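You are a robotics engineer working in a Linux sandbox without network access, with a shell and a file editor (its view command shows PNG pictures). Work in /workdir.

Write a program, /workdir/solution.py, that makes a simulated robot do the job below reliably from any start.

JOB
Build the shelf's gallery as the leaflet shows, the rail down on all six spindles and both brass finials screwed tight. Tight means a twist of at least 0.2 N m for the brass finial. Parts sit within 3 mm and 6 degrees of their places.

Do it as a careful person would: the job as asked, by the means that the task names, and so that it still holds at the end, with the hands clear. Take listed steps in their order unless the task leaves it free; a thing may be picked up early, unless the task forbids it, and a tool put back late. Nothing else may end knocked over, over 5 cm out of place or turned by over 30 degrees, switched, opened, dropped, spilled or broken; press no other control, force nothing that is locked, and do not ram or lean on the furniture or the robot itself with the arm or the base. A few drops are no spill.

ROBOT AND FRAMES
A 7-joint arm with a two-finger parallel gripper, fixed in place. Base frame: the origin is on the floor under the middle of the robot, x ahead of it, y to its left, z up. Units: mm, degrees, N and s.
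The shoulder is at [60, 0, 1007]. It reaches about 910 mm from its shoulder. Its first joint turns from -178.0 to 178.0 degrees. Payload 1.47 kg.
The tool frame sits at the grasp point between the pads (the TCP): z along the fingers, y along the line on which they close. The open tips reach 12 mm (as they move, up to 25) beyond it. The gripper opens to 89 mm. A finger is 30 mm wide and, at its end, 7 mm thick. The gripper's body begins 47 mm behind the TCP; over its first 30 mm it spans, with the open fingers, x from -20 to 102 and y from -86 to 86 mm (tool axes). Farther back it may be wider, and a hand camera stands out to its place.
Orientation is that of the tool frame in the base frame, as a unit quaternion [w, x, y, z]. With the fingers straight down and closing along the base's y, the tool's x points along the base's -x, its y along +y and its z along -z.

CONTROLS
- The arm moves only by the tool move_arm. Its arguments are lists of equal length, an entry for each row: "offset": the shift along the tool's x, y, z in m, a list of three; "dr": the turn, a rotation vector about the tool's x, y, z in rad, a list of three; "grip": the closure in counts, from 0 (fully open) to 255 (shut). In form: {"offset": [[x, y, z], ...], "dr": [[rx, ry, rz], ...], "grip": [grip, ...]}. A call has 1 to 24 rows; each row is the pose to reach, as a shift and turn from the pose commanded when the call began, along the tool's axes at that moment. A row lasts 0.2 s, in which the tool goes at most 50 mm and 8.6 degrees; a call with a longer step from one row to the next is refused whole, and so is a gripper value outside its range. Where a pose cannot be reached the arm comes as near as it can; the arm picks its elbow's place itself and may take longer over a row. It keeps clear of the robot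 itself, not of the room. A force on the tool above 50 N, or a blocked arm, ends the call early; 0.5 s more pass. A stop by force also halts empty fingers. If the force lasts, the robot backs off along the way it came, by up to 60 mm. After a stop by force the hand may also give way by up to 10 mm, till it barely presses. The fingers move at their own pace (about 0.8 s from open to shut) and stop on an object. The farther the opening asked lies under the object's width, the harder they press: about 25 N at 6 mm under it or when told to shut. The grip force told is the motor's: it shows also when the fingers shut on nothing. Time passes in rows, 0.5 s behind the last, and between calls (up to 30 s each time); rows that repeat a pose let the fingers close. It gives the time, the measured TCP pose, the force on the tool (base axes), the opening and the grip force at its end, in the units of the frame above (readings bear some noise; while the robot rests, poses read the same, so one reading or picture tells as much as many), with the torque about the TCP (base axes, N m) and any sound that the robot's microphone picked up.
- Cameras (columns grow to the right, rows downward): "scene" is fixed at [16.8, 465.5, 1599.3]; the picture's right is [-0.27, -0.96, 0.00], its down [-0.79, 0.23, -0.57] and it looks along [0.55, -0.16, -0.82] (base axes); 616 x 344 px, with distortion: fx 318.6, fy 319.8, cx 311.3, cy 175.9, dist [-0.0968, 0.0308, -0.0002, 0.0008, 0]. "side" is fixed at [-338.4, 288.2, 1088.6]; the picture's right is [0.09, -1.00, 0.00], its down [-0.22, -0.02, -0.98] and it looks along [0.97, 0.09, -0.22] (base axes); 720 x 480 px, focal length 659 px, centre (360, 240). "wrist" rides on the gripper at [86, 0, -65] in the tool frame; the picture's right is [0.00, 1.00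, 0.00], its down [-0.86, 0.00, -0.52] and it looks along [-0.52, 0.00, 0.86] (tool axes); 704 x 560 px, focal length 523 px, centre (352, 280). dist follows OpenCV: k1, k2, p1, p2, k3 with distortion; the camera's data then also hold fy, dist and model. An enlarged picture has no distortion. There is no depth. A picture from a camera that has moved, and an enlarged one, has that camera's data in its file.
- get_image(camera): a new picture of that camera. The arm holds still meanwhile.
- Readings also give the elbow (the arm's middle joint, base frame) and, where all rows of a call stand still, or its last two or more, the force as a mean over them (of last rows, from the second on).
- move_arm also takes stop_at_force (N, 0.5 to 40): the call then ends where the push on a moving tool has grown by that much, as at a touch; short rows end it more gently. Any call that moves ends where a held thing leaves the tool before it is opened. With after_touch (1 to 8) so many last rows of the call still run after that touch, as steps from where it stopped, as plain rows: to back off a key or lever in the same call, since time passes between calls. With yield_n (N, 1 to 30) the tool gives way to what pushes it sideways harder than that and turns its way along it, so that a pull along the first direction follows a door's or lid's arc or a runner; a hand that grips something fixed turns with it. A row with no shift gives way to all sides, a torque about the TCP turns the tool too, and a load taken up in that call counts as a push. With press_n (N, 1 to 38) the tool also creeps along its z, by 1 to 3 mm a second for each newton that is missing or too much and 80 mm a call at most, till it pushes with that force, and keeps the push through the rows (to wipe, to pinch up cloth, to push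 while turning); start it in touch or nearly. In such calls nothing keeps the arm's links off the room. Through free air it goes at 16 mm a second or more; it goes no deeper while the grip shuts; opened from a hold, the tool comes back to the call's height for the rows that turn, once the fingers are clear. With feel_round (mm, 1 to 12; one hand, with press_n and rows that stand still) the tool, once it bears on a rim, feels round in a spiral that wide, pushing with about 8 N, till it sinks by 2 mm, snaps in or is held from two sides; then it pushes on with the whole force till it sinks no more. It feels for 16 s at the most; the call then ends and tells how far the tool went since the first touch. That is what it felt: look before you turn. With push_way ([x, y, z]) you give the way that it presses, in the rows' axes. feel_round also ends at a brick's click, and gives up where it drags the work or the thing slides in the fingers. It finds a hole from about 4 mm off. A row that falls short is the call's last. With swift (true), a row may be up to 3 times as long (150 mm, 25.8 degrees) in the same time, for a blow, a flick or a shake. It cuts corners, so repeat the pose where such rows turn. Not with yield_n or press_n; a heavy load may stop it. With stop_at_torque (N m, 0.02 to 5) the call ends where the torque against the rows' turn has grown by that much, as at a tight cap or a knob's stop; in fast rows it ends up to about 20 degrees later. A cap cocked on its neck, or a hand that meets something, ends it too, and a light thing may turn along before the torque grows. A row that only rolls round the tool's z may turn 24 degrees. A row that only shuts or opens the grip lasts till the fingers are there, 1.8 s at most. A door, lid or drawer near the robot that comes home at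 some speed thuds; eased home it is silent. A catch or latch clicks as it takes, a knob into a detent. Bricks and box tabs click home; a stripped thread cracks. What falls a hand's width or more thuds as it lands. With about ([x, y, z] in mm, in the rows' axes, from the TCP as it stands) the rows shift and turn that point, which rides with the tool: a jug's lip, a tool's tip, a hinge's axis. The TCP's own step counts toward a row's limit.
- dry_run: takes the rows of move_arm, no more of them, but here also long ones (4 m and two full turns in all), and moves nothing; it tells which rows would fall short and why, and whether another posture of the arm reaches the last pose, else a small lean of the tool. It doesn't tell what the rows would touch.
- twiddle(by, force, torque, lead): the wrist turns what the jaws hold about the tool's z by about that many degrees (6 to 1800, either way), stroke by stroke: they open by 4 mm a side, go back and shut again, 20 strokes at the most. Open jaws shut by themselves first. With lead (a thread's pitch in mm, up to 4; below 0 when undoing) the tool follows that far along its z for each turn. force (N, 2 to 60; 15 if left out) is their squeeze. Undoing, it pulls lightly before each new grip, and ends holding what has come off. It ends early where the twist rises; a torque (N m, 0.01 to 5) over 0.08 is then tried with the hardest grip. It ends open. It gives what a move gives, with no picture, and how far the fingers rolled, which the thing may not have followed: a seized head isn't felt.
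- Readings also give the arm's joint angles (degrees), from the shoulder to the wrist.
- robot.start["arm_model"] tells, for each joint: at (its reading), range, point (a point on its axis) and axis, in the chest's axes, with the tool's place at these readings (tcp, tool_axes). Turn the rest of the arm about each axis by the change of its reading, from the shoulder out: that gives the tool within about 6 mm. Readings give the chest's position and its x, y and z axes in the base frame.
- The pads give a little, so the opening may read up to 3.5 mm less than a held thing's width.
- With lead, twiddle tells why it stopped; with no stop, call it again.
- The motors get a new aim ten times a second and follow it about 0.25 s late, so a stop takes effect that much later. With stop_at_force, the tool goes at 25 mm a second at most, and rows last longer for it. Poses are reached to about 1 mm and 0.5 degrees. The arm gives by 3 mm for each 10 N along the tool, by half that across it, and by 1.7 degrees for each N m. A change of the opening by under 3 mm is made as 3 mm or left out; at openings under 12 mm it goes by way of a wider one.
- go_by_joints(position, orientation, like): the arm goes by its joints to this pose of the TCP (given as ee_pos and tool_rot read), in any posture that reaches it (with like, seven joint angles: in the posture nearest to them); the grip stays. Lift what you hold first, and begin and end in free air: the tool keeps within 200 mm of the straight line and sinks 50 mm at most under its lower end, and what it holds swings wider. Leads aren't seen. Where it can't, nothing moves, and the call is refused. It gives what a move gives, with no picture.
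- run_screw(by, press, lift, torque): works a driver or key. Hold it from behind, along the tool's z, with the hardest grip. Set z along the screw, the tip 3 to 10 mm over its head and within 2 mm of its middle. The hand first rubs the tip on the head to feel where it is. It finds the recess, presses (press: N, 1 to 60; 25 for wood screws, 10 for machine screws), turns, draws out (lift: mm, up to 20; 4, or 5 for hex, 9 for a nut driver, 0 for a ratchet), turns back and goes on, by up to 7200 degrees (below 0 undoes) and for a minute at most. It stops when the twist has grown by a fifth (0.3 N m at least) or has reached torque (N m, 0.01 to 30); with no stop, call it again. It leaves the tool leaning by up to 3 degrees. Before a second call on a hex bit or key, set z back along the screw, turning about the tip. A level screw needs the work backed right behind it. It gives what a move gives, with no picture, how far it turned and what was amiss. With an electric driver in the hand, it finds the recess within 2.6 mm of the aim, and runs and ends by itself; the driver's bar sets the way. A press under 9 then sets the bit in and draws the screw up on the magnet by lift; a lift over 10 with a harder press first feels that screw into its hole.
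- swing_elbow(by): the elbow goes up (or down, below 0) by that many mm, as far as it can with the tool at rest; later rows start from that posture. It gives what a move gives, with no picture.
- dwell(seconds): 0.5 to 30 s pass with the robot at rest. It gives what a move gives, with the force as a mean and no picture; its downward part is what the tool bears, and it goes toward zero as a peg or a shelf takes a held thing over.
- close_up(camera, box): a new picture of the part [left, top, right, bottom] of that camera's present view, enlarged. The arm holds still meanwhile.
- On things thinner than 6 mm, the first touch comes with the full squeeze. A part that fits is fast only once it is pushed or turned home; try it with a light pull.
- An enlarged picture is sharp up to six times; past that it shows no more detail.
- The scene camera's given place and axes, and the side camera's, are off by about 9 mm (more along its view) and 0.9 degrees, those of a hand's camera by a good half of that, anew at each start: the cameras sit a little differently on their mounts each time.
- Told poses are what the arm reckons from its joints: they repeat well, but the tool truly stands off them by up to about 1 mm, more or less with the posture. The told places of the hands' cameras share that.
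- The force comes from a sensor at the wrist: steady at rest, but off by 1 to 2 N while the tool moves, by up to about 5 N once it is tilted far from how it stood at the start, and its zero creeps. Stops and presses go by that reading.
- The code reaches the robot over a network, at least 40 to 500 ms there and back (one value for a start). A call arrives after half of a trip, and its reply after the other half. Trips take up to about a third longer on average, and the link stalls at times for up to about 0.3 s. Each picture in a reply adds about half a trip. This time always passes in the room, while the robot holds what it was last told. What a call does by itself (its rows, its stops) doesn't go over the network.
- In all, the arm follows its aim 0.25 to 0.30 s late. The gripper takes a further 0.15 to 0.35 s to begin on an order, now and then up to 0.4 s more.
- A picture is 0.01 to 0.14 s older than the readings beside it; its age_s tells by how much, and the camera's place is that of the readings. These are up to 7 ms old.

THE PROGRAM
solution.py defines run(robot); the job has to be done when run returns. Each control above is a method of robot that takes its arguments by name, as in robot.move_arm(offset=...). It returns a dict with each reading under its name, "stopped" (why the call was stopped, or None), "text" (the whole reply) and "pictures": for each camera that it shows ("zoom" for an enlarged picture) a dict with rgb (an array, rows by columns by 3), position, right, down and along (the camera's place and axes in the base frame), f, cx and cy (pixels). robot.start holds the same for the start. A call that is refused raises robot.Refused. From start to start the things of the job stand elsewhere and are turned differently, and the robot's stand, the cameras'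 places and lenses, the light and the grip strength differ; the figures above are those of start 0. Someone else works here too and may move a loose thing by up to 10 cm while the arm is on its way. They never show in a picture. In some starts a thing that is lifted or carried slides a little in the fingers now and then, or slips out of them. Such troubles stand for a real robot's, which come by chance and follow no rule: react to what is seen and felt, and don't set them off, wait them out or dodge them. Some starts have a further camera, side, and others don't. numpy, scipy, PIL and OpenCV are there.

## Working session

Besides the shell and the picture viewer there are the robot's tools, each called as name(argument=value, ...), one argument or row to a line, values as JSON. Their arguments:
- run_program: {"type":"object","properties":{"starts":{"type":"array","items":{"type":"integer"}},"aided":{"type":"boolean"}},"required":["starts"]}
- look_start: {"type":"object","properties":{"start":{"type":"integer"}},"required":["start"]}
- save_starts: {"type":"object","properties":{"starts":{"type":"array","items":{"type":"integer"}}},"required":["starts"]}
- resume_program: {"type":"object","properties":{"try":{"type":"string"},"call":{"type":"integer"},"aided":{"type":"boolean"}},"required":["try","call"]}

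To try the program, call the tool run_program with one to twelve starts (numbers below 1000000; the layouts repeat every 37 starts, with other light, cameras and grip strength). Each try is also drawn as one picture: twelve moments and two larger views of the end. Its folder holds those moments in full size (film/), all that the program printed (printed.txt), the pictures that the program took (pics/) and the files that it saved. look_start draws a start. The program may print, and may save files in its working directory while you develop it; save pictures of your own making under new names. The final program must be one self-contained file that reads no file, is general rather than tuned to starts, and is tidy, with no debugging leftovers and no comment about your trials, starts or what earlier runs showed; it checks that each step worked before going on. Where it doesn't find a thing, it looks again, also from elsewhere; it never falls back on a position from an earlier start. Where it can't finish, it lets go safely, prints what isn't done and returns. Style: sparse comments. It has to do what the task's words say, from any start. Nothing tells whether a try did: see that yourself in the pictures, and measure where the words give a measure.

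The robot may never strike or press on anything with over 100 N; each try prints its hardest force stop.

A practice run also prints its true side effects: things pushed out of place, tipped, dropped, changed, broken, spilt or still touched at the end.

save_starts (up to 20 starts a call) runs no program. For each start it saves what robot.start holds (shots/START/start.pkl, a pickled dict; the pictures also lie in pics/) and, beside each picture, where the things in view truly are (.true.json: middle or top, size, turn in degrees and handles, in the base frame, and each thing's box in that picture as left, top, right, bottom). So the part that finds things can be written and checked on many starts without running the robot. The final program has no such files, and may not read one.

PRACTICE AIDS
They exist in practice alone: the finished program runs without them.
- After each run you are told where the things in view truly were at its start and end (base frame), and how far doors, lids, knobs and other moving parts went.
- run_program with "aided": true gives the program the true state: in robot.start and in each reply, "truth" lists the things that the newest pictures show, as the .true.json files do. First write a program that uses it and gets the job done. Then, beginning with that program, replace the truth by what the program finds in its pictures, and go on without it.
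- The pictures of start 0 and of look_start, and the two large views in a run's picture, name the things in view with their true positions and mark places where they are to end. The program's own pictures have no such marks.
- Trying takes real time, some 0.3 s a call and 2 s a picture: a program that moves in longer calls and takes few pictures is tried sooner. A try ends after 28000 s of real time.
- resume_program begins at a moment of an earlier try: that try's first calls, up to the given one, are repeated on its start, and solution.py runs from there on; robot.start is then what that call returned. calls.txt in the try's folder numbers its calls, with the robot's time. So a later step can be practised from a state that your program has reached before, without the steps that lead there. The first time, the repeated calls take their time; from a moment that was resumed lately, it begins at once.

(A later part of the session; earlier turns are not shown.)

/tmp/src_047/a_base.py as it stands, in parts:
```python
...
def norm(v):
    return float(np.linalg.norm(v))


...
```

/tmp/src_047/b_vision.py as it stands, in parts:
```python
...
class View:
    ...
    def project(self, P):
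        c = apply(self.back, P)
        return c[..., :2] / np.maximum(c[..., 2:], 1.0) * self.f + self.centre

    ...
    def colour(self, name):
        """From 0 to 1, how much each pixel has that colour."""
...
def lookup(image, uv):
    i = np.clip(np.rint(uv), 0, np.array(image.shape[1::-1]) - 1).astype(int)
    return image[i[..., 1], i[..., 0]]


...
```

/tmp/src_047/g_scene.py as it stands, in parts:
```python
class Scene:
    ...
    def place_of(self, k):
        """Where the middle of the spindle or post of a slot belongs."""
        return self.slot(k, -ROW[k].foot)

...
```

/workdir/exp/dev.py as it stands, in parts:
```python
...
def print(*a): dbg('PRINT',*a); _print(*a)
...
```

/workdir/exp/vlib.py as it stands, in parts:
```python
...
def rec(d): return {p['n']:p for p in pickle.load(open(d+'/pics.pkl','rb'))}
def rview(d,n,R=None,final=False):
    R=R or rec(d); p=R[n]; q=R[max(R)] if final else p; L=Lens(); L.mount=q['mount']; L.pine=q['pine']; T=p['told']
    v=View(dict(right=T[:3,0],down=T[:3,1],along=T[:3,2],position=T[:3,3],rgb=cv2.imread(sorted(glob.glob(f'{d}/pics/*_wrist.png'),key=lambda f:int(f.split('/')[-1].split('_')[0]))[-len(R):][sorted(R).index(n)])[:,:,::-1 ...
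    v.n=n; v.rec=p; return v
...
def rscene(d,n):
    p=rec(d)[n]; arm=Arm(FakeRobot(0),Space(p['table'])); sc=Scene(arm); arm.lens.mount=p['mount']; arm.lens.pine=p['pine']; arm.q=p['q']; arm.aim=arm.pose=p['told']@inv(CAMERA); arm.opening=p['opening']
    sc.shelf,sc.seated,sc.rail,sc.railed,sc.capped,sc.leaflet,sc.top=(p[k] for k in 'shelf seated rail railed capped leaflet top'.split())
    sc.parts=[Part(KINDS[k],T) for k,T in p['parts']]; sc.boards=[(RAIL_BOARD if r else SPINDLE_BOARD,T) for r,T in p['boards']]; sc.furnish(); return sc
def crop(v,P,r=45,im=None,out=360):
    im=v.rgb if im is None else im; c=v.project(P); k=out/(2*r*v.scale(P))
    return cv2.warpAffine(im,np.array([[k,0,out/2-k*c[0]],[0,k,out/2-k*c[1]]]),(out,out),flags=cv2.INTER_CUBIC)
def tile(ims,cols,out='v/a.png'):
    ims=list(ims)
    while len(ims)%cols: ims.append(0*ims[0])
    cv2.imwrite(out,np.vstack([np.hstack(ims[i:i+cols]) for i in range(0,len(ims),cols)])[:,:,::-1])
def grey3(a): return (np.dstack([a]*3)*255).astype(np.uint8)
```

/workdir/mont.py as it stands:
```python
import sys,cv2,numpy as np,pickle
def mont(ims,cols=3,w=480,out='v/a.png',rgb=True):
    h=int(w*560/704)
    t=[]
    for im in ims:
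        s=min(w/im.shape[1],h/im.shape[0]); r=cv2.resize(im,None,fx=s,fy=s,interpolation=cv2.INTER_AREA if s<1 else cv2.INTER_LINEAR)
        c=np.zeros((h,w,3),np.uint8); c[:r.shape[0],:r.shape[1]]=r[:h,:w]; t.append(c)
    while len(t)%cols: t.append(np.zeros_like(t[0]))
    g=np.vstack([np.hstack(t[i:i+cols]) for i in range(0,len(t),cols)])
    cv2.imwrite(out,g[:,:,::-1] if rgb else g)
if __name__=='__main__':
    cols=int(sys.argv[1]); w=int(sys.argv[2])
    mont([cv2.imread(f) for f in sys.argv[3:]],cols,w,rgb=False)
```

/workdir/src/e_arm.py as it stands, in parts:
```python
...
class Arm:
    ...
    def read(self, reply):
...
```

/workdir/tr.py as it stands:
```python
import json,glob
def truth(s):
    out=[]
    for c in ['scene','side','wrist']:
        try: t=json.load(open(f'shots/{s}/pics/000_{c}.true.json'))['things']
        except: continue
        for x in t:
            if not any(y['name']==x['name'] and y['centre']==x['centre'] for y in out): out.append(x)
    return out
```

```bash
cd /workdir && cat exp/vlib.py exp/dev.py lg sm; ls runs | tail -14
```

```text
import glob,pickle,sys,time
for f in sorted(glob.glob('/workdir/src/[a-y]_*.py')): exec(compile(open(f).read(),f,'exec'))
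sys.path.insert(0,'/workdir')
from mont import mont
np.set_printoptions(suppress=True,precision=2,linewidth=170)
def draw(view,T,cont,im=None):
    im=view.rgb.copy() if im is None else im
    for pts,nr,_ in cont:
        for u,n in zip(view.project(apply(T,pts)),nr):
            cv2.line(im,tuple((u*16).astype(int)),tuple(((u+3*n)*16).astype(int)),(255,0,255),1,cv2.LINE_AA,4)
    return im
def mkview(p,lens):
    T=p['told']
    v=View(dict(right=T[:3,0],down=T[:3,1],along=T[:3,2],position=T[:3,3],rgb=cv2.imdecode(p['jpg'],1),f=p['f'],cx=p['centre'][0]+.5,cy=p['centre'][1]+.5),lens,p['opening'])
    v.tag=p['tag']; return v
def load(d,tag=None,lens=None): return [mkview(p,lens or Lens()) for p in pickle.load(open(d+'/pics.pkl','rb')) if tag is None or p['tag'].startswith(tag)]
def ba_lens(s):
    M,S=pickle.load(open('/workdir/exp/ba.pkl','rb'))[s]; L=Lens(); L.mount=M
    P=apply(S,box(range(-160,161,20),(20,50,80),[0]))
    L.pine=np.median(np.vstack([lookup(v.logs,v.project(P[v.sees(P)])) for v in load(SETS[s],'holes',L)]),0); return L,S
from tr import truth
SETS={s:f'/workdir/runs/010_start{s}' for s in (1,4,16,20,26,35,7,23,36,19)}; SETS.update({s:f'/workdir/runs/009_start{s}' for s in (12,29)})
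def true_row(s):
    b=[x for x in truth(s) if 'pine' in x['name']][0]
    S=pose(turn(UP,b['yaw']),b['centre'][:2]+[762]); return S@pose(np.eye(3),[0,-35,0])
def rec(d): return {p['n']:p for p in pickle.load(open(d+'/pics.pkl','rb'))}
def rview(d,n,R=None,final=False):
    R=R or rec(d); p=R[n]; q=R[max(R)] if final else p; L=Lens(); L.mount=q['mount']; L.pine=q['pine']; T=p['told']
    v=View(dict(right=T[:3,0],down=T[:3,1],along=T[:3,2],position=T[:3,3],rgb=cv2.imread(sorted(glob.glob(f'{d}/pics/*_wrist.png'),key=lambda f:int(f.split('/')[-1].split('_')[0]))[-len(R):][sorted(R).index(n)])[:,:,::-1].copy(),f=p['f'],cx=p['centre'][0]+.5,cy=p['centre'][1]+.5),L,p['opening'])
    v.n=n; v.rec=p; return v
KINDS={k.name:k for k in (WHITE,GREEN,POST,FINIAL)}
class FakeRobot:
    def __init__(s,n): s.start=pickle.load(open(f'/workdir/shots/{n}/start.pkl','rb'))
def rscene(d,n):
    p=rec(d)[n]; arm=Arm(FakeRobot(0),Space(p['table'])); sc=Scene(arm); arm.lens.mount=p['mount']; arm.lens.pine=p['pine']; arm.q=p['q']; arm.aim=arm.pose=p['told']@inv(CAMERA); arm.opening=p['opening']
    sc.shelf,sc.seated,sc.rail,sc.railed,sc.capped,sc.leaflet,sc.top=(p[k] for k in 'shelf seated rail railed capped leaflet top'.split())
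    sc.parts=[Part(KINDS[k],T) for k,T in p['parts']]; sc.boards=[(RAIL_BOARD if r else SPINDLE_BOARD,T) for r,T in p['boards']]; sc.furnish(); return sc
def crop(v,P,r=45,im=None,out=360):
    im=v.rgb if im is None else im; c=v.project(P); k=out/(2*r*v.scale(P))
    return cv2.warpAffine(im,np.array([[k,0,out/2-k*c[0]],[0,k,out/2-k*c[1]]]),(out,out),flags=cv2.INTER_CUBIC)
def tile(ims,cols,out='v/a.png'):
    ims=list(ims)
    while len(ims)%cols: ims.append(0*ims[0])
    cv2.imwrite(out,np.vstack([np.hstack(ims[i:i+cols]) for i in range(0,len(ims),cols)])[:,:,::-1])
def grey3(a): return (np.dstack([a]*3)*255).astype(np.uint8)


import pickle as _pk, functools as _ft, os as _os, time as _tm, traceback as _tb
np.set_printoptions(suppress=True,precision=2,linewidth=190)
_LOG=open('log.txt','w'); _print=print
def dbg(*a): _print(*a,file=_LOG,flush=True)
_PICS=[]; _N=[0]; _D=[0]; _TRUTH=[None]; _JOB=[None]
def _fmt(x):
    if isinstance(x,Part): return '%s@%s/%.0f'%(x.kind.name,np.round(x.centre,1),angle(x.axis,UP))
    if isinstance(x,Kind): return x.name
    if isinstance(x,Grasp): return 'G(psi%.0f lean%.0f x%.0f z%.0f open%s w%.0f)'%(math.degrees(math.atan2(x.hold[0,2],-x.hold[2,2])),angle(x.tool[:3,2],-UP),x.hold[0,3],x.hold[2,3],x.opening,x.width)
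    if isinstance(x,np.ndarray): return 'T%s z%s'%(np.round(x[:3,3],1),np.round(x[:3,2],2)) if x.shape==(4,4) else (str(np.round(x,1)) if x.size<8 else 'arr')
    if isinstance(x,(float,np.floating)): return '%.2f'%x
    if isinstance(x,View): return 'v%d'%x.n
    if isinstance(x,(tuple,list)): return '('+' '.join(map(_fmt,x))+')' if len(x)<7 else 'list%d'%len(x)
    if isinstance(x,(int,str,bool,np.bool_,type(None))): return str(x)
    return '.'
def _trace(cls,name,after=None,quiet=False):
    f=getattr(cls,name) if cls else globals()[name]
    def g(*a,**k):
        if not quiet: dbg('  '*_D[0]+'>',name,*[_fmt(x) for x in a[bool(cls):]])
        _D[0]+=1; t0=_tm.time()
        try: r=f(*a,**k)
        except Trouble as e: dbg('  '*_D[0]+'!',name,e); raise
        finally: _D[0]-=1
        if r is not None or after: dbg('  '*_D[0]+'<',name,_fmt(r),after(*a) if after else '','%.0fs'%(_tm.time()-t0) if _tm.time()-t0>3 else '')
        return r
    setattr(cls,name,g) if cls else globals().__setitem__(name,g)
class _Robot:
    def __init__(s,r): s.r=r; s.start=r.start; s.Refused=r.Refused
    def __getattr__(s,n):
        def f(**k):
            try: r=getattr(s.r,n)(**k)
            except s.r.Refused as e: dbg('  '*_D[0]+'REFUSED',n,e,np.array(k.get('like',0)),np.array(k.get('position',0)),_JOB[0].arm.q); raise
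            _N[0]+=1
            if r.get('truth'): _TRUTH[0]=r['truth']
            if n not in('get_image','go_by_joints','close_up','dry_run') or r.get('stopped'):
                dbg('  '*_D[0]+'#%d'%_N[0],n,len(k.get('grip',[])) or '',{a:b for a,b in k.items() if a not in('offset','dr','grip','position','orientation','like')} or '','p',np.array(r['ee_pos']),'F',np.array(r['wrist_force']),'w',r['width'],(r.get('stopped') or '').replace('the force on the tool changed by as much as was asked; the commanded pose now lies on the row\'s line, as far along as the tool got','TOUCH'),
                    *([l for l in r['text'].split('\n') if not l.startswith(('time','ee_pos','tool_rot','wrist_force','width','grasp_f','joint','elbow','chest'))] if n=='twiddle' or 'sound' in r['text'] or 'feel_round' in k or 'stop_at_torque' in k else []))
            return r
        return f
_oldlook=Arm.look
def _look(self,*a,**k):
    v=_oldlook(self,*a,**k); v.n=_N[0]; j=_JOB[0]
    _PICS.append(dict(n=v.n,told=v.told,f=v.f,centre=v.centre,opening=v.opening,mount=self.lens.mount,pine=self.lens.pine,q=self.q,hold=j and j.hand.hold,kind=j and j.hand.kind and j.hand.kind.name,width=j and j.hand.width,ready=j and j.rail_ready,tight=j and set(j.tight),shelf=j and j.scene.shelf,seated=j and set(j.scene.seated),truth=_TRUTH[0],
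        parts=j and [(p.kind.name,p.pose) for p in j.scene.parts],rail=j and j.scene.rail,railed=j and j.scene.railed,capped=j and set(j.scene.capped),boards=j and [(c is RAIL_BOARD,T) for c,T in j.scene.boards],leaflet=j and j.scene.leaflet,top=j and j.scene.top,table=self.space.table))
    return v
Arm.look=_look
_oldfit=fit
def fit(place,spreads,views,contour,reaches):
    T,share=_oldfit(place,spreads,views,contour,reaches); _LAST[:]=[share,inv(place(np.zeros(len(spreads))))@T,[v.n for v in views][:3]]
    return T,share
_LAST=[]
def _last(*a): return 'share %.2f d %s r %s %s'%(_LAST[0],_LAST[1][:3,3],np.degrees(rotvec(_LAST[1][:3,:3])),_LAST[2])
def _stock(sc,*a): return 'table %.1f rail %s boards %d leaflet %s parts %s'%(sc.space.table,_fmt(sc.rail),len(sc.boards),sc.leaflet is not None,' '.join(_fmt(p) for p in sc.parts))
def _mh(h,v):
    if not h.kind: return 'rail hold %s pitch %.1f'%(h.hold[:3,3],90-angle(h.hold[:3,0],UP))
    return 'share %.2f d %s r %.1f v%d'%(_FH[0],_FH[1][:3,3],np.degrees(rotvec(_FH[1][:3,:3]))[1],v.n)
_FH=[0,0]; _oldfh=fit_held
def fit_held(view,kind,hold):
    r=_oldfh(view,kind,hold); _FH[:]=[r[1],inv(hold)@r[0]]; return r
_oldroute=Arm.route
def _route(self,goal):
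    r=_oldroute(self,goal)
    if self.load is not None and len(r)>1: dbg('  '*_D[0]+'route',[int(self.lowest(self.model.frames(q)[0,-1])-self.space.table) for q in [self.q]+r],'turn %.0f'%np.abs(goal-self.q).max())
    return r
Arm.route=_route
_oldlearn=RodSearch.learn
def _learn(self,rail,missed): dbg('  '*_D[0]+'rods',(apply(rail,SLOTS[::7])-SLOTS[::7]).ravel(),missed); _oldlearn(self,rail,missed)
RodSearch.learn=_learn
for _n in 'restage seat_next handle_rail mount_rail cap_next resume_screwing screw'.split(): _trace(Job,_n)
for _n in 'set_down lay_rail put_away'.split(): _trace(Hand,_n)
for _n in 'land line_up'.split(): _trace(Hand,_n,None,True)
_trace(Hand,'measure_hold',_mh,True)
_oldclose=Hand.close_on
def _close(self,*a,**k): dbg('  '*_D[0]+'hover fit',_last()); return _oldclose(self,*a,**k)
Hand.close_on=_close
_trace(Scene,'take_stock',_stock,True); _trace(Scene,'track_shelf',_last,True); _trace(Scene,'inspect',_last,True); _trace(Scene,'inspect_rail',lambda s:_fmt(s.rail),True); _trace(Scene,'survey')
_trace(Scene,'audit',lambda s,v:'seated %s railed %s capped %s'%(sorted(s.seated),s.railed,s.capped),True)
_oldst=Scene.standing
def _st(self,views,kind,*a):
    r=_oldst(self,views,kind,*a)
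    if len(views)<3 or kind is FINIAL and r is not None or r is None and _LAST[0]>0.35: dbg('  '*_D[0]+'standing',kind.name,_fmt(r),_last())
    return r
Scene.standing=_st
_trace(None,'fit_rail',None,True)
_trace(None,'calibrate',None,True); _trace(Planner,'grasp',None,True); _trace(Planner,'rail_grasp',None,True)
def print(*a): dbg('PRINT',*a); _print(*a)
Job.PATIENCE=6
def main(job): job.run()
def run(robot):
    t0=_tm.time(); c0=_tm.process_time()
    try: _JOB[0]=Job(_Robot(robot)); main(_JOB[0])
    except Exception: dbg(_tb.format_exc()[-700:]); print(_tb.format_exc().split('\n')[-2][-150:])
    finally: _pk.dump(_PICS,open('pics.pkl','wb')); dbg('END calls',_N[0],'pics',len(_PICS),'real %.0f cpu %.0f'%(_tm.time()-t0,_tm.process_time()-c0))
#!/bin/bash
# lg run [from-pattern] : compact log
cut -c1-${W:-200} /workdir/runs/$1/log.txt | grep -v "^  File\|^    *[~^]\|> \(carry\|close_on\|line_up\|let_go\|take\|inspect \)\|< \(carry\|line_up\)" | sed 's/^ *//; s/move_arm //; s/stop_at_force/sf/'
#!/bin/bash
# sm RUNNUMBER : troubles and retries of each start
for d in /workdir/runs/$1_*; do echo "== $(basename $d) $(grep END $d/log.txt) rods:$(grep -c ' rods \[' $d/log.txt) press:$(grep -c press_n $d/log.txt) feel:$(grep -c feel_round $d/log.txt) restage:$(grep -c '> restage' $d/log.txt) astray:$(grep -c 'measure_hold True' $d/log.txt) high:$(grep -o 'route \[.*\]' $d/log.txt | grep -o '[0-9]\+' | sort -n | tail -1)"; grep -n "PRINT\|Error" $d/log.txt | sed 's/PRINT //; s/looking again: //; s/; the commanded pose.*//' | cut -c1-110 | tr '\n' '|'; echo; done
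046_start79
046_start80
047_start67
047_start70
047_start73
047_start76
047_start81
047_start82
047_start83
047_start84
047_start85
047_start87
047_start88
047_start89
```

```bash
cd /workdir && ./sm 047 | cut -c1-520; W=170 ./lg 047_start81 | grep -n -B9 -A2 "does not stand" | grep -v "^.*#" | head -70
```

```text
== 047_start67 END calls 403 pics 103 real 1446 cpu 99 rods:0 press:10 feel:0 restage:4 astray:0 high:131
323:the gallery is built|
== 047_start70 END calls 908 pics 287 real 2756 cpu 466 rods:3 press:9 feel:2 restage:8 astray:2 high:290
226:the finial has moved|337:the arm was stopped: fell short|391:no clear way for the arm|501:the finial does not catch its thread|535:the shelf is not where it was|569:the shelf is not where it was|630:the finial is not tight|632:not done: finial 2 is not tight|
== 047_start73 END calls 546 pics 153 real 1785 cpu 270 rods:0 press:5 feel:0 restage:4 astray:2 high:127
16:it slipped out of the fingers|392:the gallery is built|
== 047_start76 END calls 456 pics 116 real 1516 cpu 156 rods:0 press:6 feel:0 restage:5 astray:1 high:136
271:no way to set it down|351:the gallery is built|
== 047_start81 END calls 499 pics 160 real 1668 cpu 232 rods:0 press:4 feel:0 restage:3 astray:1 high:131
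34:the white spindle does not stand in its place|81:the white spindle does not stand in its place|129:the white spindle does not stand in its place|158:the white spindle does not stand in its place|337:the gallery is built|
== 047_start82 END calls 434 pics 114 real 1493 cpu 181 rods:0 press:3 feel:0 restage:5 astray:0 high:127
282:it slipped out of the fingers|336:the gallery is built|
== 047_start83 END calls 533 pics 171 real 1477 cpu 331 rods:0 press:4 feel:2 restage:5 astray:2 high:297
195:it slipped out of the fingers|260:the green spindle does not stand in its place|299:the fingers did not close on it|310:the white spindle is not where it was|329:it slipped out of the fingers|352:the fingers did not close on it|382:the white spindle is not where it was|385:not done: white spindle 7 is not in its place; the rail is not down; finial 1 is not tight; finial 2 is no|
== 047_start84 END calls 435 pics 116 real 1496 cpu 166 rods:0 press:6 feel:1 restage:3 astray:1 high:139
340:the gallery is built|
== 047_start85 END calls 462 pics 119 real 1617 cpu 184 rods:2 press:9 feel:0 restage:5 astray:1 high:126
151:the arm was stopped: fell short|365:the gallery is built|
== 047_start87 END calls 387 pics 99 real 1286 cpu 95 rods:0 press:8 feel:0 restage:3 astray:0 high:124
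301:the gallery is built|
== 047_start88 END calls 362 pics 95 real 1248 cpu 97 rods:0 press:6 feel:0 restage:2 astray:0 high:138
278:the gallery is built|
== 047_start89 END calls 427 pics 128 real 1494 cpu 165 rods:0 press:2 feel:0 restage:2 astray:0 high:127
48:the white spindle does not stand in its place|114:the white spindle does not stand in its place|142:the white spindle does not stand in its place|300:the gallery is built|
23-< measure_hold False share 0.93 d [ 1.19  0.11 -2.33] r 0.9 v91 
24-< track_shelf True share 0.33 d [1.03 0.12 0.18] r [0.   0.   0.03] [91] 
30-standing white spindle None share 0.59 d [-0.04 -0.46 -0.15] r [-0.07 -0.   -0.  ] [97]
31-standing white spindle None share 0.65 d [-0.06 -0.73  0.17] r [0.1  0.08 0.  ] [99, 101]
32:! seat_next the white spindle does not stand in its place
33:PRINT looking again: the white spindle does not stand in its place
34-> put_away
35-> survey
--
68-< measure_hold False share 0.86 d [ 0.52  0.02 -1.7 ] r 0.3 v158 
69-< track_shelf True share 1.00 d [ 5.05 -0.27  0.08] r [ 0.    0.   -0.01] [158] 
75-standing white spindle None share 0.73 d [ 0.27 -1.06  1.06] r [ 0.4  -0.24 -0.  ] [164]
76-standing white spindle None share 0.68 d [ 0.39 -0.59  0.36] r [0.08 0.06 0.  ] [166, 168]
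77:! seat_next the white spindle does not stand in its place
78:PRINT looking again: the white spindle does not stand in its place
79-> put_away
80-> survey
--
114-< measure_hold False share 0.82 d [ 0.77  0.02 -0.78] r 0.1 v223 
115-< track_shelf True share 0.95 d [ 5.04 -0.09  0.2 ] r [0.   0.   0.03] [223] 
121-standing white spindle None share 0.76 d [ 0.04 -0.55  0.86] r [ 0.3  -0.23  0.  ] [229]
122-standing white spindle None share 0.74 d [ 0.63 -0.61  0.35] r [-0.05 -0.02  0.  ] [231, 233]
123:! seat_next the white spindle does not stand in its place
124:PRINT looking again: the white spindle does not stand in its place
125-> put_away
126-> survey
--
142-< track_shelf True share 1.00 d [5.12 0.26 0.21] r [0.   0.   0.01] [266] 
149-standing white spindle None share 0.73 d [ 0.53 -0.03  0.91] r [ 0.32 -0.14  0.  ] [273]
150-standing white spindle None share 0.75 d [0.59 0.36 0.38] r [ 0.06 -0.09 -0.  ] [275, 277]
151:! seat_next the white spindle does not stand in its place
152:PRINT looking again: the white spindle does not stand in its place
153-> put_away
154-> survey
```

```bash
cd /workdir && cat src/b_vision.py | sed -n 1,150p; cat > /tmp/a.py <<'E'
exec(open('exp/vlib.py').read())
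d='runs/047_start81'; R=rec(d); ims=[]
for n in (97,99,101,164):
    v=rview(d,n,R); sc=rscene(d,n); k=[k for k in sc.seated][-1]
    ks=sorted(sc.seated,key=lambda k:norm(v.project(sc.place_of(k)[:3,3])-v.centre)); k=ks[0]
    P=sc.place_of(k)[:3,3]
    ims+= [crop(v,P,60,out=300),crop(v,P,60,grey3(v.colour('white')),out=300)]
    print(n,k,v.lens.pine if hasattr(v,'lens') else '', lookup(v.logs,v.project(P)), v.rgb[int(v.project(P)[1]),int(v.project(P)[0])])
tile(ims,4)
E
python3 /tmp/a.py
```

```text
CAMERA = pose(frame([-0.517, 0, 0.856], [-0.856, 0, -0.517]), [86, 0, -64.3])


class Lens:
    """What is learnt about the wrist camera: the error of its mount and how pine looks to it."""

    def __init__(self):
        self.mount = np.eye(4)
        self.pine = np.log([167, 142, 110]).astype(np.float32)


class View:
    """A wrist picture with its camera."""

    def __init__(self, picture, lens, opening, load=None):
        u, _, v = np.linalg.svd(np.column_stack([picture['right'], picture['down'], picture['along']]))
        self.told = pose(u @ v, picture['position'])
        self.tool = self.told @ inv(CAMERA)
        self.f = float(picture['f'])
        self.centre = np.array([picture['cx'], picture['cy']]) - 0.5
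        self.rgb = np.asarray(picture['rgb'])
        self.size = np.array(self.rgb.shape[1::-1])
        self.opening = opening
        self.hand = finger_pieces(opening) + ([] if load is None else [load])
        self.logs = np.log(cv2.GaussianBlur(self.rgb.astype(np.float32), (0, 0), 0.8) + 12)
        self.adopt(lens)

    def adopt(self, lens):
        self.pose = self.told @ lens.mount
        self.back = inv(self.pose)
        self.eye = self.pose[:3, 3]
        self.pine = lens.pine
        self.maps = {}
        hand = silhouette(self, self.tool, self.hand)
        self.free = 1 - cv2.dilate(hand, np.ones((2 * int(0.005 * self.f) + 1,) * 2, np.uint8))

    def project(self, P):
        c = apply(self.back, P)
        return c[..., :2] / np.maximum(c[..., 2:], 1.0) * self.f + self.centre

    def scale(self, P):
        """Pixels per millimetre at P."""
        return self.f / max(apply(self.back, P)[2], 1.0)

    def on_level(self, uv, z):
        uv = np.asarray(uv, float)
        ray = np.concatenate([(uv - self.centre) / self.f, np.ones(uv.shape[:-1] + (1,))], -1) @ self.pose[:3, :3].T
        return self.eye + ray * ((z - self.eye[2]) / np.minimum(ray[..., 2:], -1e-3))

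    def inside(self, uv, margin=0):
        return np.all((uv >= margin) & (uv <= self.size - 1 - margin), -1)

    def sees(self, P, margin=2):
        uv = self.project(P)
        return self.inside(uv, margin) & (lookup(self.free, uv) > 0)

    def colour(self, name):
        """From 0 to 1, how much each pixel has that colour."""
        if not self.maps:
            red, light, blue = cv2.split(self.logs - self.pine)
            red, blue = red - light, blue - light
            green = np.minimum(ramp(-red - 0.8 * blue, 0.1, 0.24), ramp(-red, 0.1, 0.18)) * ramp(light, -1.3, -1)
            brass = ramp(0.7 * red - blue, 0.15, 0.33)
            gleam = ramp(light, 0.15, 0.3) * ramp(red - blue, -0.4, -0.25)
            brass = np.maximum(brass, gleam * cv2.morphologyEx(brass, cv2.MORPH_CLOSE, np.ones((21, 21), np.uint8)))
            white = ramp(blue - red + 0.25 * light, 0.15, 0.3) * ramp(light, -0.7, -0.3) * (1 - np.maximum(green, brass))
            grey = ramp(-cv2.blur(red + 0.55 * blue, (3, 3)), -0.04, 0.05)
            plain = ramp(light, -1.2, -0.9) * (1 - np.maximum(np.maximum(white, green), brass))
            self.maps = {'green': green, 'brass': brass, 'white': white, 'grey': grey * plain, 'brown': (1 - grey) * plain}
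        return self.maps[name]

    def spots(self, scale):
        """How much darker each pixel is than what lies round it, for spots as small as a hole."""
        kernel = cv2.getStructuringElement(cv2.MORPH_RECT, (int(11 * scale) | 1,) * 2)
        return cv2.morphologyEx(self.logs.mean(2), cv2.MORPH_BLACKHAT, kernel)


def ramp(x, low, high):
    return np.clip((x - low) / (high - low), 0, 1)


def lookup(image, uv):
    i = np.clip(np.rint(uv), 0, np.array(image.shape[1::-1]) - 1).astype(int)
    return image[i[..., 1], i[..., 0]]


def sample(image, uv):
    uv = np.asarray(uv, np.float32)
    return cv2.remap(image, uv[..., 0], uv[..., 1], cv2.INTER_LINEAR, borderMode=cv2.BORDER_REPLICATE)


def paint(shape, outlines):
    mask = np.zeros(shape, np.uint8)
    for uv in outlines:
        cv2.fillConvexPoly(mask, cv2.convexHull(np.clip(uv * 16, -2e5, 2e5).astype(np.int32)), 1, cv2.LINE_8, 4)
    return mask


def silhouette(view, T, pieces):
    return paint(view.rgb.shape[:2], [view.project(apply(T, p)) for p in pieces])


def box(x, y, z):
    return np.array([[a, b, c] for a in x for b in y for c in z], float)


def ring(r, z, n=48):
    t = np.arange(n) * 2 * math.pi / n
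    return np.column_stack([r * np.cos(t), r * np.sin(t), np.full(n, z)])


def lathe(profile, n=48):
    return [np.vstack([ring(r0, z0, n), ring(r1, z1, n)]) for (z0, r0), (z1, r1) in zip(profile, profile[1:]) if z1 > z0]


def mirrored(half):
    return [(-z, r) for z, r in half[::-1]] + half


def tip_reach(opening):
    """How far the finger tips stand beyond the TCP."""
    return math.sqrt(55.0 ** 2 - (opening / 2 - 8.8) ** 2) - 29.7


def finger_pieces(opening):
    pieces = [box((-15.2, 15.2), (0, 7), (-39, 0)), box((-8, 8), (7, 14), (-39, -7)),
              box((-15, 15), (1, 21), (-60, -36)), box((-12, 12), (5, 36), (-70, -50))]
    return [(p + [0, opening / 2, tip_reach(opening)]) * [1, side, 1] for side in (1, -1) for p in pieces]


def outline(view, T, pieces, step):
    """Points of the silhouette of a union of convex pieces, with their outward normals in the picture."""
    shapes = [view.project(apply(T, p)) for p in pieces]
    points, normals = [], []
    for piece, uv in zip(pieces, shapes):
        i = cv2.convexHull(uv.astype(np.float32), returnPoints=False, clockwise=False)[:, 0]
        j = np.roll(i, -1)
        length = np.linalg.norm(piece[j] - piece[i], axis=1) + 1e-9
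        total = np.concatenate([[0], np.cumsum(length)])
        s = np.arange(step / 2, total[-1], step)
        k = np.searchsorted(total, s) - 1
        t = ((s - total[k]) / length[k])[:, None]
        points.append(piece[i[k]] * (1 - t) + piece[j[k]] * t)
        normals.append(unit(uv[j] - uv[i])[k][:, ::-1] * [1, -1])
    points, normals = np.vstack(points), np.vstack(normals)
    uv = view.project(apply(T, points))
    keep = view.inside(uv, 4)
    if len(pieces) > 1:
97 1  [4.71 4.64 4.53] [100  92  82]
99 1  [4.77 4.71 4.59] [108 101  89]
101 1  [5.06 5.01 4.96] [143 136 127]
164 3  [4.8  4.73 4.6 ] [110 101  88]
```

View /workdir/v/a.png

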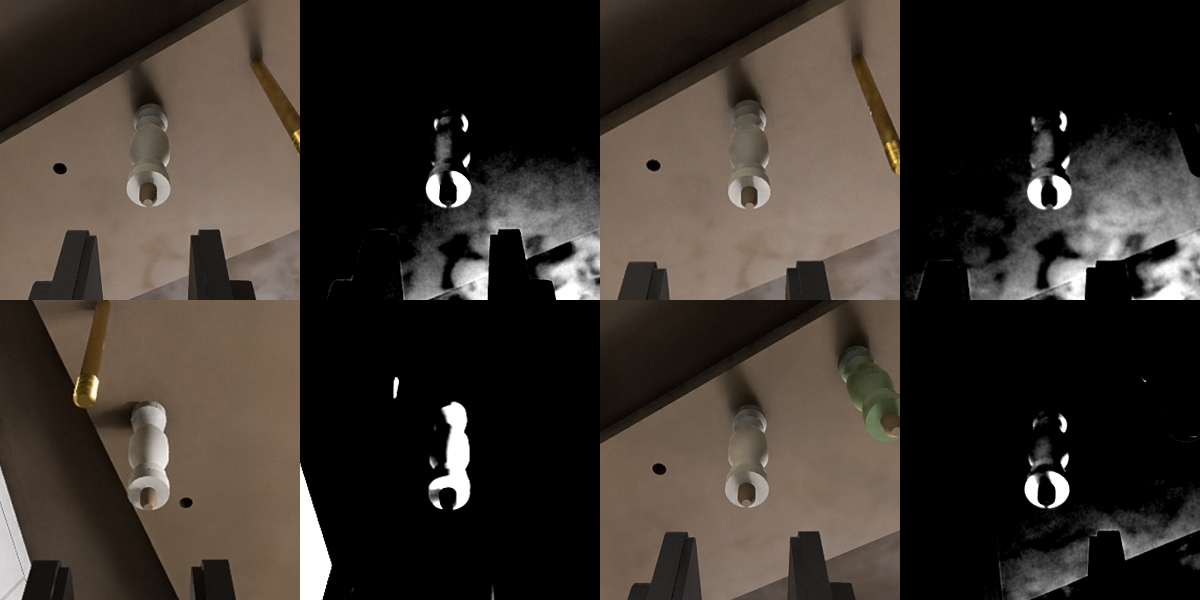

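```bash
cd /workdir && grep -h "standing .* None share" runs/04[4-7]_*/log.txt runs/03*/log.txt | awk '{for(i=1;i<=NF;i++) if($i=="share") print $2,$3,$(i+1)}' | sort | uniq -c | sort -k4 | awk '{printf "%s:%s:%s(%s) ",$2,$3,$4,$1}'; echo; W=150 ./lg 047_start83 | sed -n '175,385p' | grep -v "^#\|^route\|^standing\|^< measure_hold False\|^< track_shelf True\|^< line_up\|^< land"
```

```text
finial:None:0.11(1) white:spindle:0.57(1) white:spindle:0.59(2) white:spindle:0.60(1) white:spindle:0.64(1) white:spindle:0.65(1) white:spindle:0.68(2) white:spindle:0.73(2) white:spindle:0.74(1) white:spindle:0.75(2) white:spindle:0.76(1) white:spindle:0.78(1) green:spindle:0.79(1) white:spindle:0.79(1) white:spindle:0.80(2) white:spindle:0.81(2) white:spindle:0.82(2) white:spindle:0.83(1) white:spindle:0.84(1) white:spindle:0.86(1) white:spindle:0.87(1) white:spindle:0.90(2) green:spindle:0.92(1) 
< grasp (inf None)  13s
> restage white spindle@[570.4 124.1 769.5]/90 0
< grasp (85.67 G(psi-76 lean14 x0 z16 open88.0 w74))  22s
hover fit share 0.91 d [-0.26  0.64 -0.25] r [0.1  0.81 0.  ] [258]
! restage it slipped out of the fingers
! seat_next it slipped out of the fingers
PRINT looking again: it slipped out of the fingers
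> put_away
> survey
< audit None seated [0, 2, 3, 7] railed False capped set() 
< fit_rail (T[337.8 145.3 762.5] z[-0.01 -0.01  1.  ] 0.99)  
< take_stock None table 739.3 rail T[337.8 145.3 762.5] z[-0.01 -0.01  1.  ] boards 3 leaflet True parts white spindle@[105.3 741.5 789.1]/5 green s
> seat_next
< inspect green spindle@[460.8  88.4 747.6]/90 share 0.88 d [-0.01 -0.01  0.  ] r [ 0.03 -0.06 -0.  ] [284, 286] 14s
< grasp (inf None)  
> restage green spindle@[460.8  88.4 747.6]/90 0
< grasp (92.07 G(psi-0 lean0 x-6 z18 open88.0 w74))  6s
hover fit share 0.89 d [ 0.29  0.01 -0.07] r [ 0.12 -0.28  0.  ] [289]
> set_down list8 False
< set_down green spindle@[524.2 330.6 753.5]/76  10s
< restage green spindle@[524.2 330.6 753.5]/76  25s
< inspect green spindle@[523.9 332.2 747.7]/90 share 0.74 d [0.02 0.   0.02] r [-0.04  0.    0.  ] [302, 305] 4s
< grasp (118.35 G(psi-48 lean42 x-11 z22 open29.9 w16))  
hover fit share 0.90 d [ 0.19 -1.41 -0.14] r [ 0.11 -0.35 -0.  ] [310]
< track_shelf False share 0.00 d [0. 0. 0.] r [0. 0. 0.] [318] 
< track_shelf False share 0.00 d [0. 0. 0.] r [0. 0. 0.] [329] 
! seat_next the green spindle does not stand in its place
PRINT looking again: the green spindle does not stand in its place
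> put_away
> survey
< audit None seated [0, 2, 3, 5, 7] railed False capped set() 
< fit_rail (T[339.6 141.4 760.3] z[-0.01 -0.    1.  ] 0.95)  
< take_stock None table 739.3 rail T[339.6 141.4 760.3] z[-0.01 -0.    1.  ] boards 3 leaflet True parts white spindle@[105.3 741.5 789.1]/5 finial@
> seat_next
< inspect white spindle@[530.3 201.7 769.5]/90 share 0.87 d [ 0.01 -0.    0.03] r [-0.01 -0.03  0.  ] [365, 367] 12s
< grasp (128.88 G(psi66 lean24 x11 z22 open29.9 w16))  4s
hover fit share 0.88 d [0.37 0.07 0.08] r [ 0.15 -0.04 -0.  ] [371]
> seat_next
< inspect white spindle@[331.4 352.7 769.4]/90 share 0.92 d [ 0.01  0.   -0.  ] r [0.   0.02 0.  ] [390, 392] 6s
< grasp (inf None)  4s
> restage white spindle@[331.4 352.7 769.4]/90 0
< grasp (81.97 G(psi-105 lean15 x-0 z16 open88.0 w74))  6s
hover fit share 0.92 d [ 0.1  -0.3  -0.16] r [0.17 0.19 0.  ] [395]
! restage the fingers did not close on it
! seat_next the fingers did not close on it
PRINT looking again: the fingers did not close on it
> put_away
> survey
< audit None seated [0, 2, 3, 4, 5, 7] railed False capped set() 
< fit_rail (T[339.7 142.2 761.9] z[ 0.  0. -1.] 0.92)  4s
< take_stock None table 739.3 rail T[339.7 142.2 761.9] z[ 0.  0. -1.] boards 3 leaflet True parts white spindle@[105.3 741.5 789.1]/5 finial@[110.5
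> seat_next
! inspect the white spindle is not where it was
! seat_next the white spindle is not where it was
PRINT looking again: the white spindle is not where it was
> put_away
> survey
< audit None seated [0, 2, 3, 4, 5, 7] railed False capped set() 
< fit_rail (T[340.2 142.4 762.7] z[-0.01 -0.01  1.  ] 0.99)  
< take_stock None table 739.3 rail T[340.2 142.4 762.7] z[-0.01 -0.01  1.  ] boards 3 leaflet True parts finial@[110.5 492.4 754.1]/77 finial@[538.2
> seat_next
< inspect white spindle@[562.5 109.9 769.4]/90 share 0.89 d [-0.   -0.    0.01] r [ 0.03  0.01 -0.  ] [444, 446] 14s
< grasp (inf None)  4s
> restage white spindle@[562.5 109.9 769.4]/90 0
< grasp (90.57 G(psi-76 lean14 x0 z16 open88.0 w74))  6s
hover fit share 0.87 d [ 0.    0.39 -0.18] r [0.14 0.7  0.  ] [449]
! restage it slipped out of the fingers
! seat_next it slipped out of the fingers
PRINT looking again: it slipped out of the fingers
> put_away
> survey
< track_shelf False share 0.15 d [ 4.8  -2.14 -0.18] r [ 0.    0.   -0.24] [458, 460, 462] 
< audit None seated [0, 2, 3, 4, 5, 7] railed False capped set() 
< fit_rail (T[339.8 141.9 761.3] z[-0.   -0.01  1.  ] 0.99)  
< take_stock None table 739.3 rail T[339.8 141.9 761.3] z[-0.   -0.01  1.  ] boards 3 leaflet True parts white spindle@[334.5 354.3 770.4]/89 white 
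> seat_next
< inspect white spindle@[558.6  97.  769.5]/90 share 0.88 d [ 0.06  0.04 -0.  ] r [ 0.13 -0.19  0.  ] [476, 478] 13s
< grasp (inf None)  4s
> restage white spindle@[558.6  97.  769.5]/90 0
< grasp (89.31 G(psi-105 lean15 x-0 z16 open88.0 w74))  5s
hover fit share 0.92 d [ 0.14 -0.01 -0.33] r [0.1 0.  0. ] [481]
! restage the fingers did not close on it
! seat_next the fingers did not close on it
PRINT looking again: the fingers did not close on it
> put_away
> survey
< audit None seated [0, 2, 3, 4, 5, 7] railed False capped set() 
< fit_rail (T[340.3 142.5 763.1] z[-0.   -0.01  1.  ] 0.99)  
< take_stock None table 739.3 rail T[340.3 142.5 763.1] z[-0.   -0.01  1.  ] boards 3 leaflet True parts white spindle@[108.2 742.9 789.3]/6 finial@
> seat_next
< inspect white spindle@[335.6 351.5 769.2]/90 share 0.91 d [-0.01  0.    0.03] r [ 0.03 -0.03  0.  ] [507, 509] 14s
< grasp (209.11 G(psi-36 lean54 x-11 z22 open29.9 w16))  4s
hover fit share 0.92 d [-0.28  0.69 -0.56] r [-0.19  0.12  0.  ] [513]
> seat_next
! inspect the white spindle is not where it was
! seat_next the white spindle is not where it was
PRINT looking again: the white spindle is not where it was
> put_away
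PRINT not done: white spindle 7 is not in its place; the rail is not down; finial 1 is not tight; finial 2 is not tight
END calls 533 pics 171 real 1477 cpu 331
```

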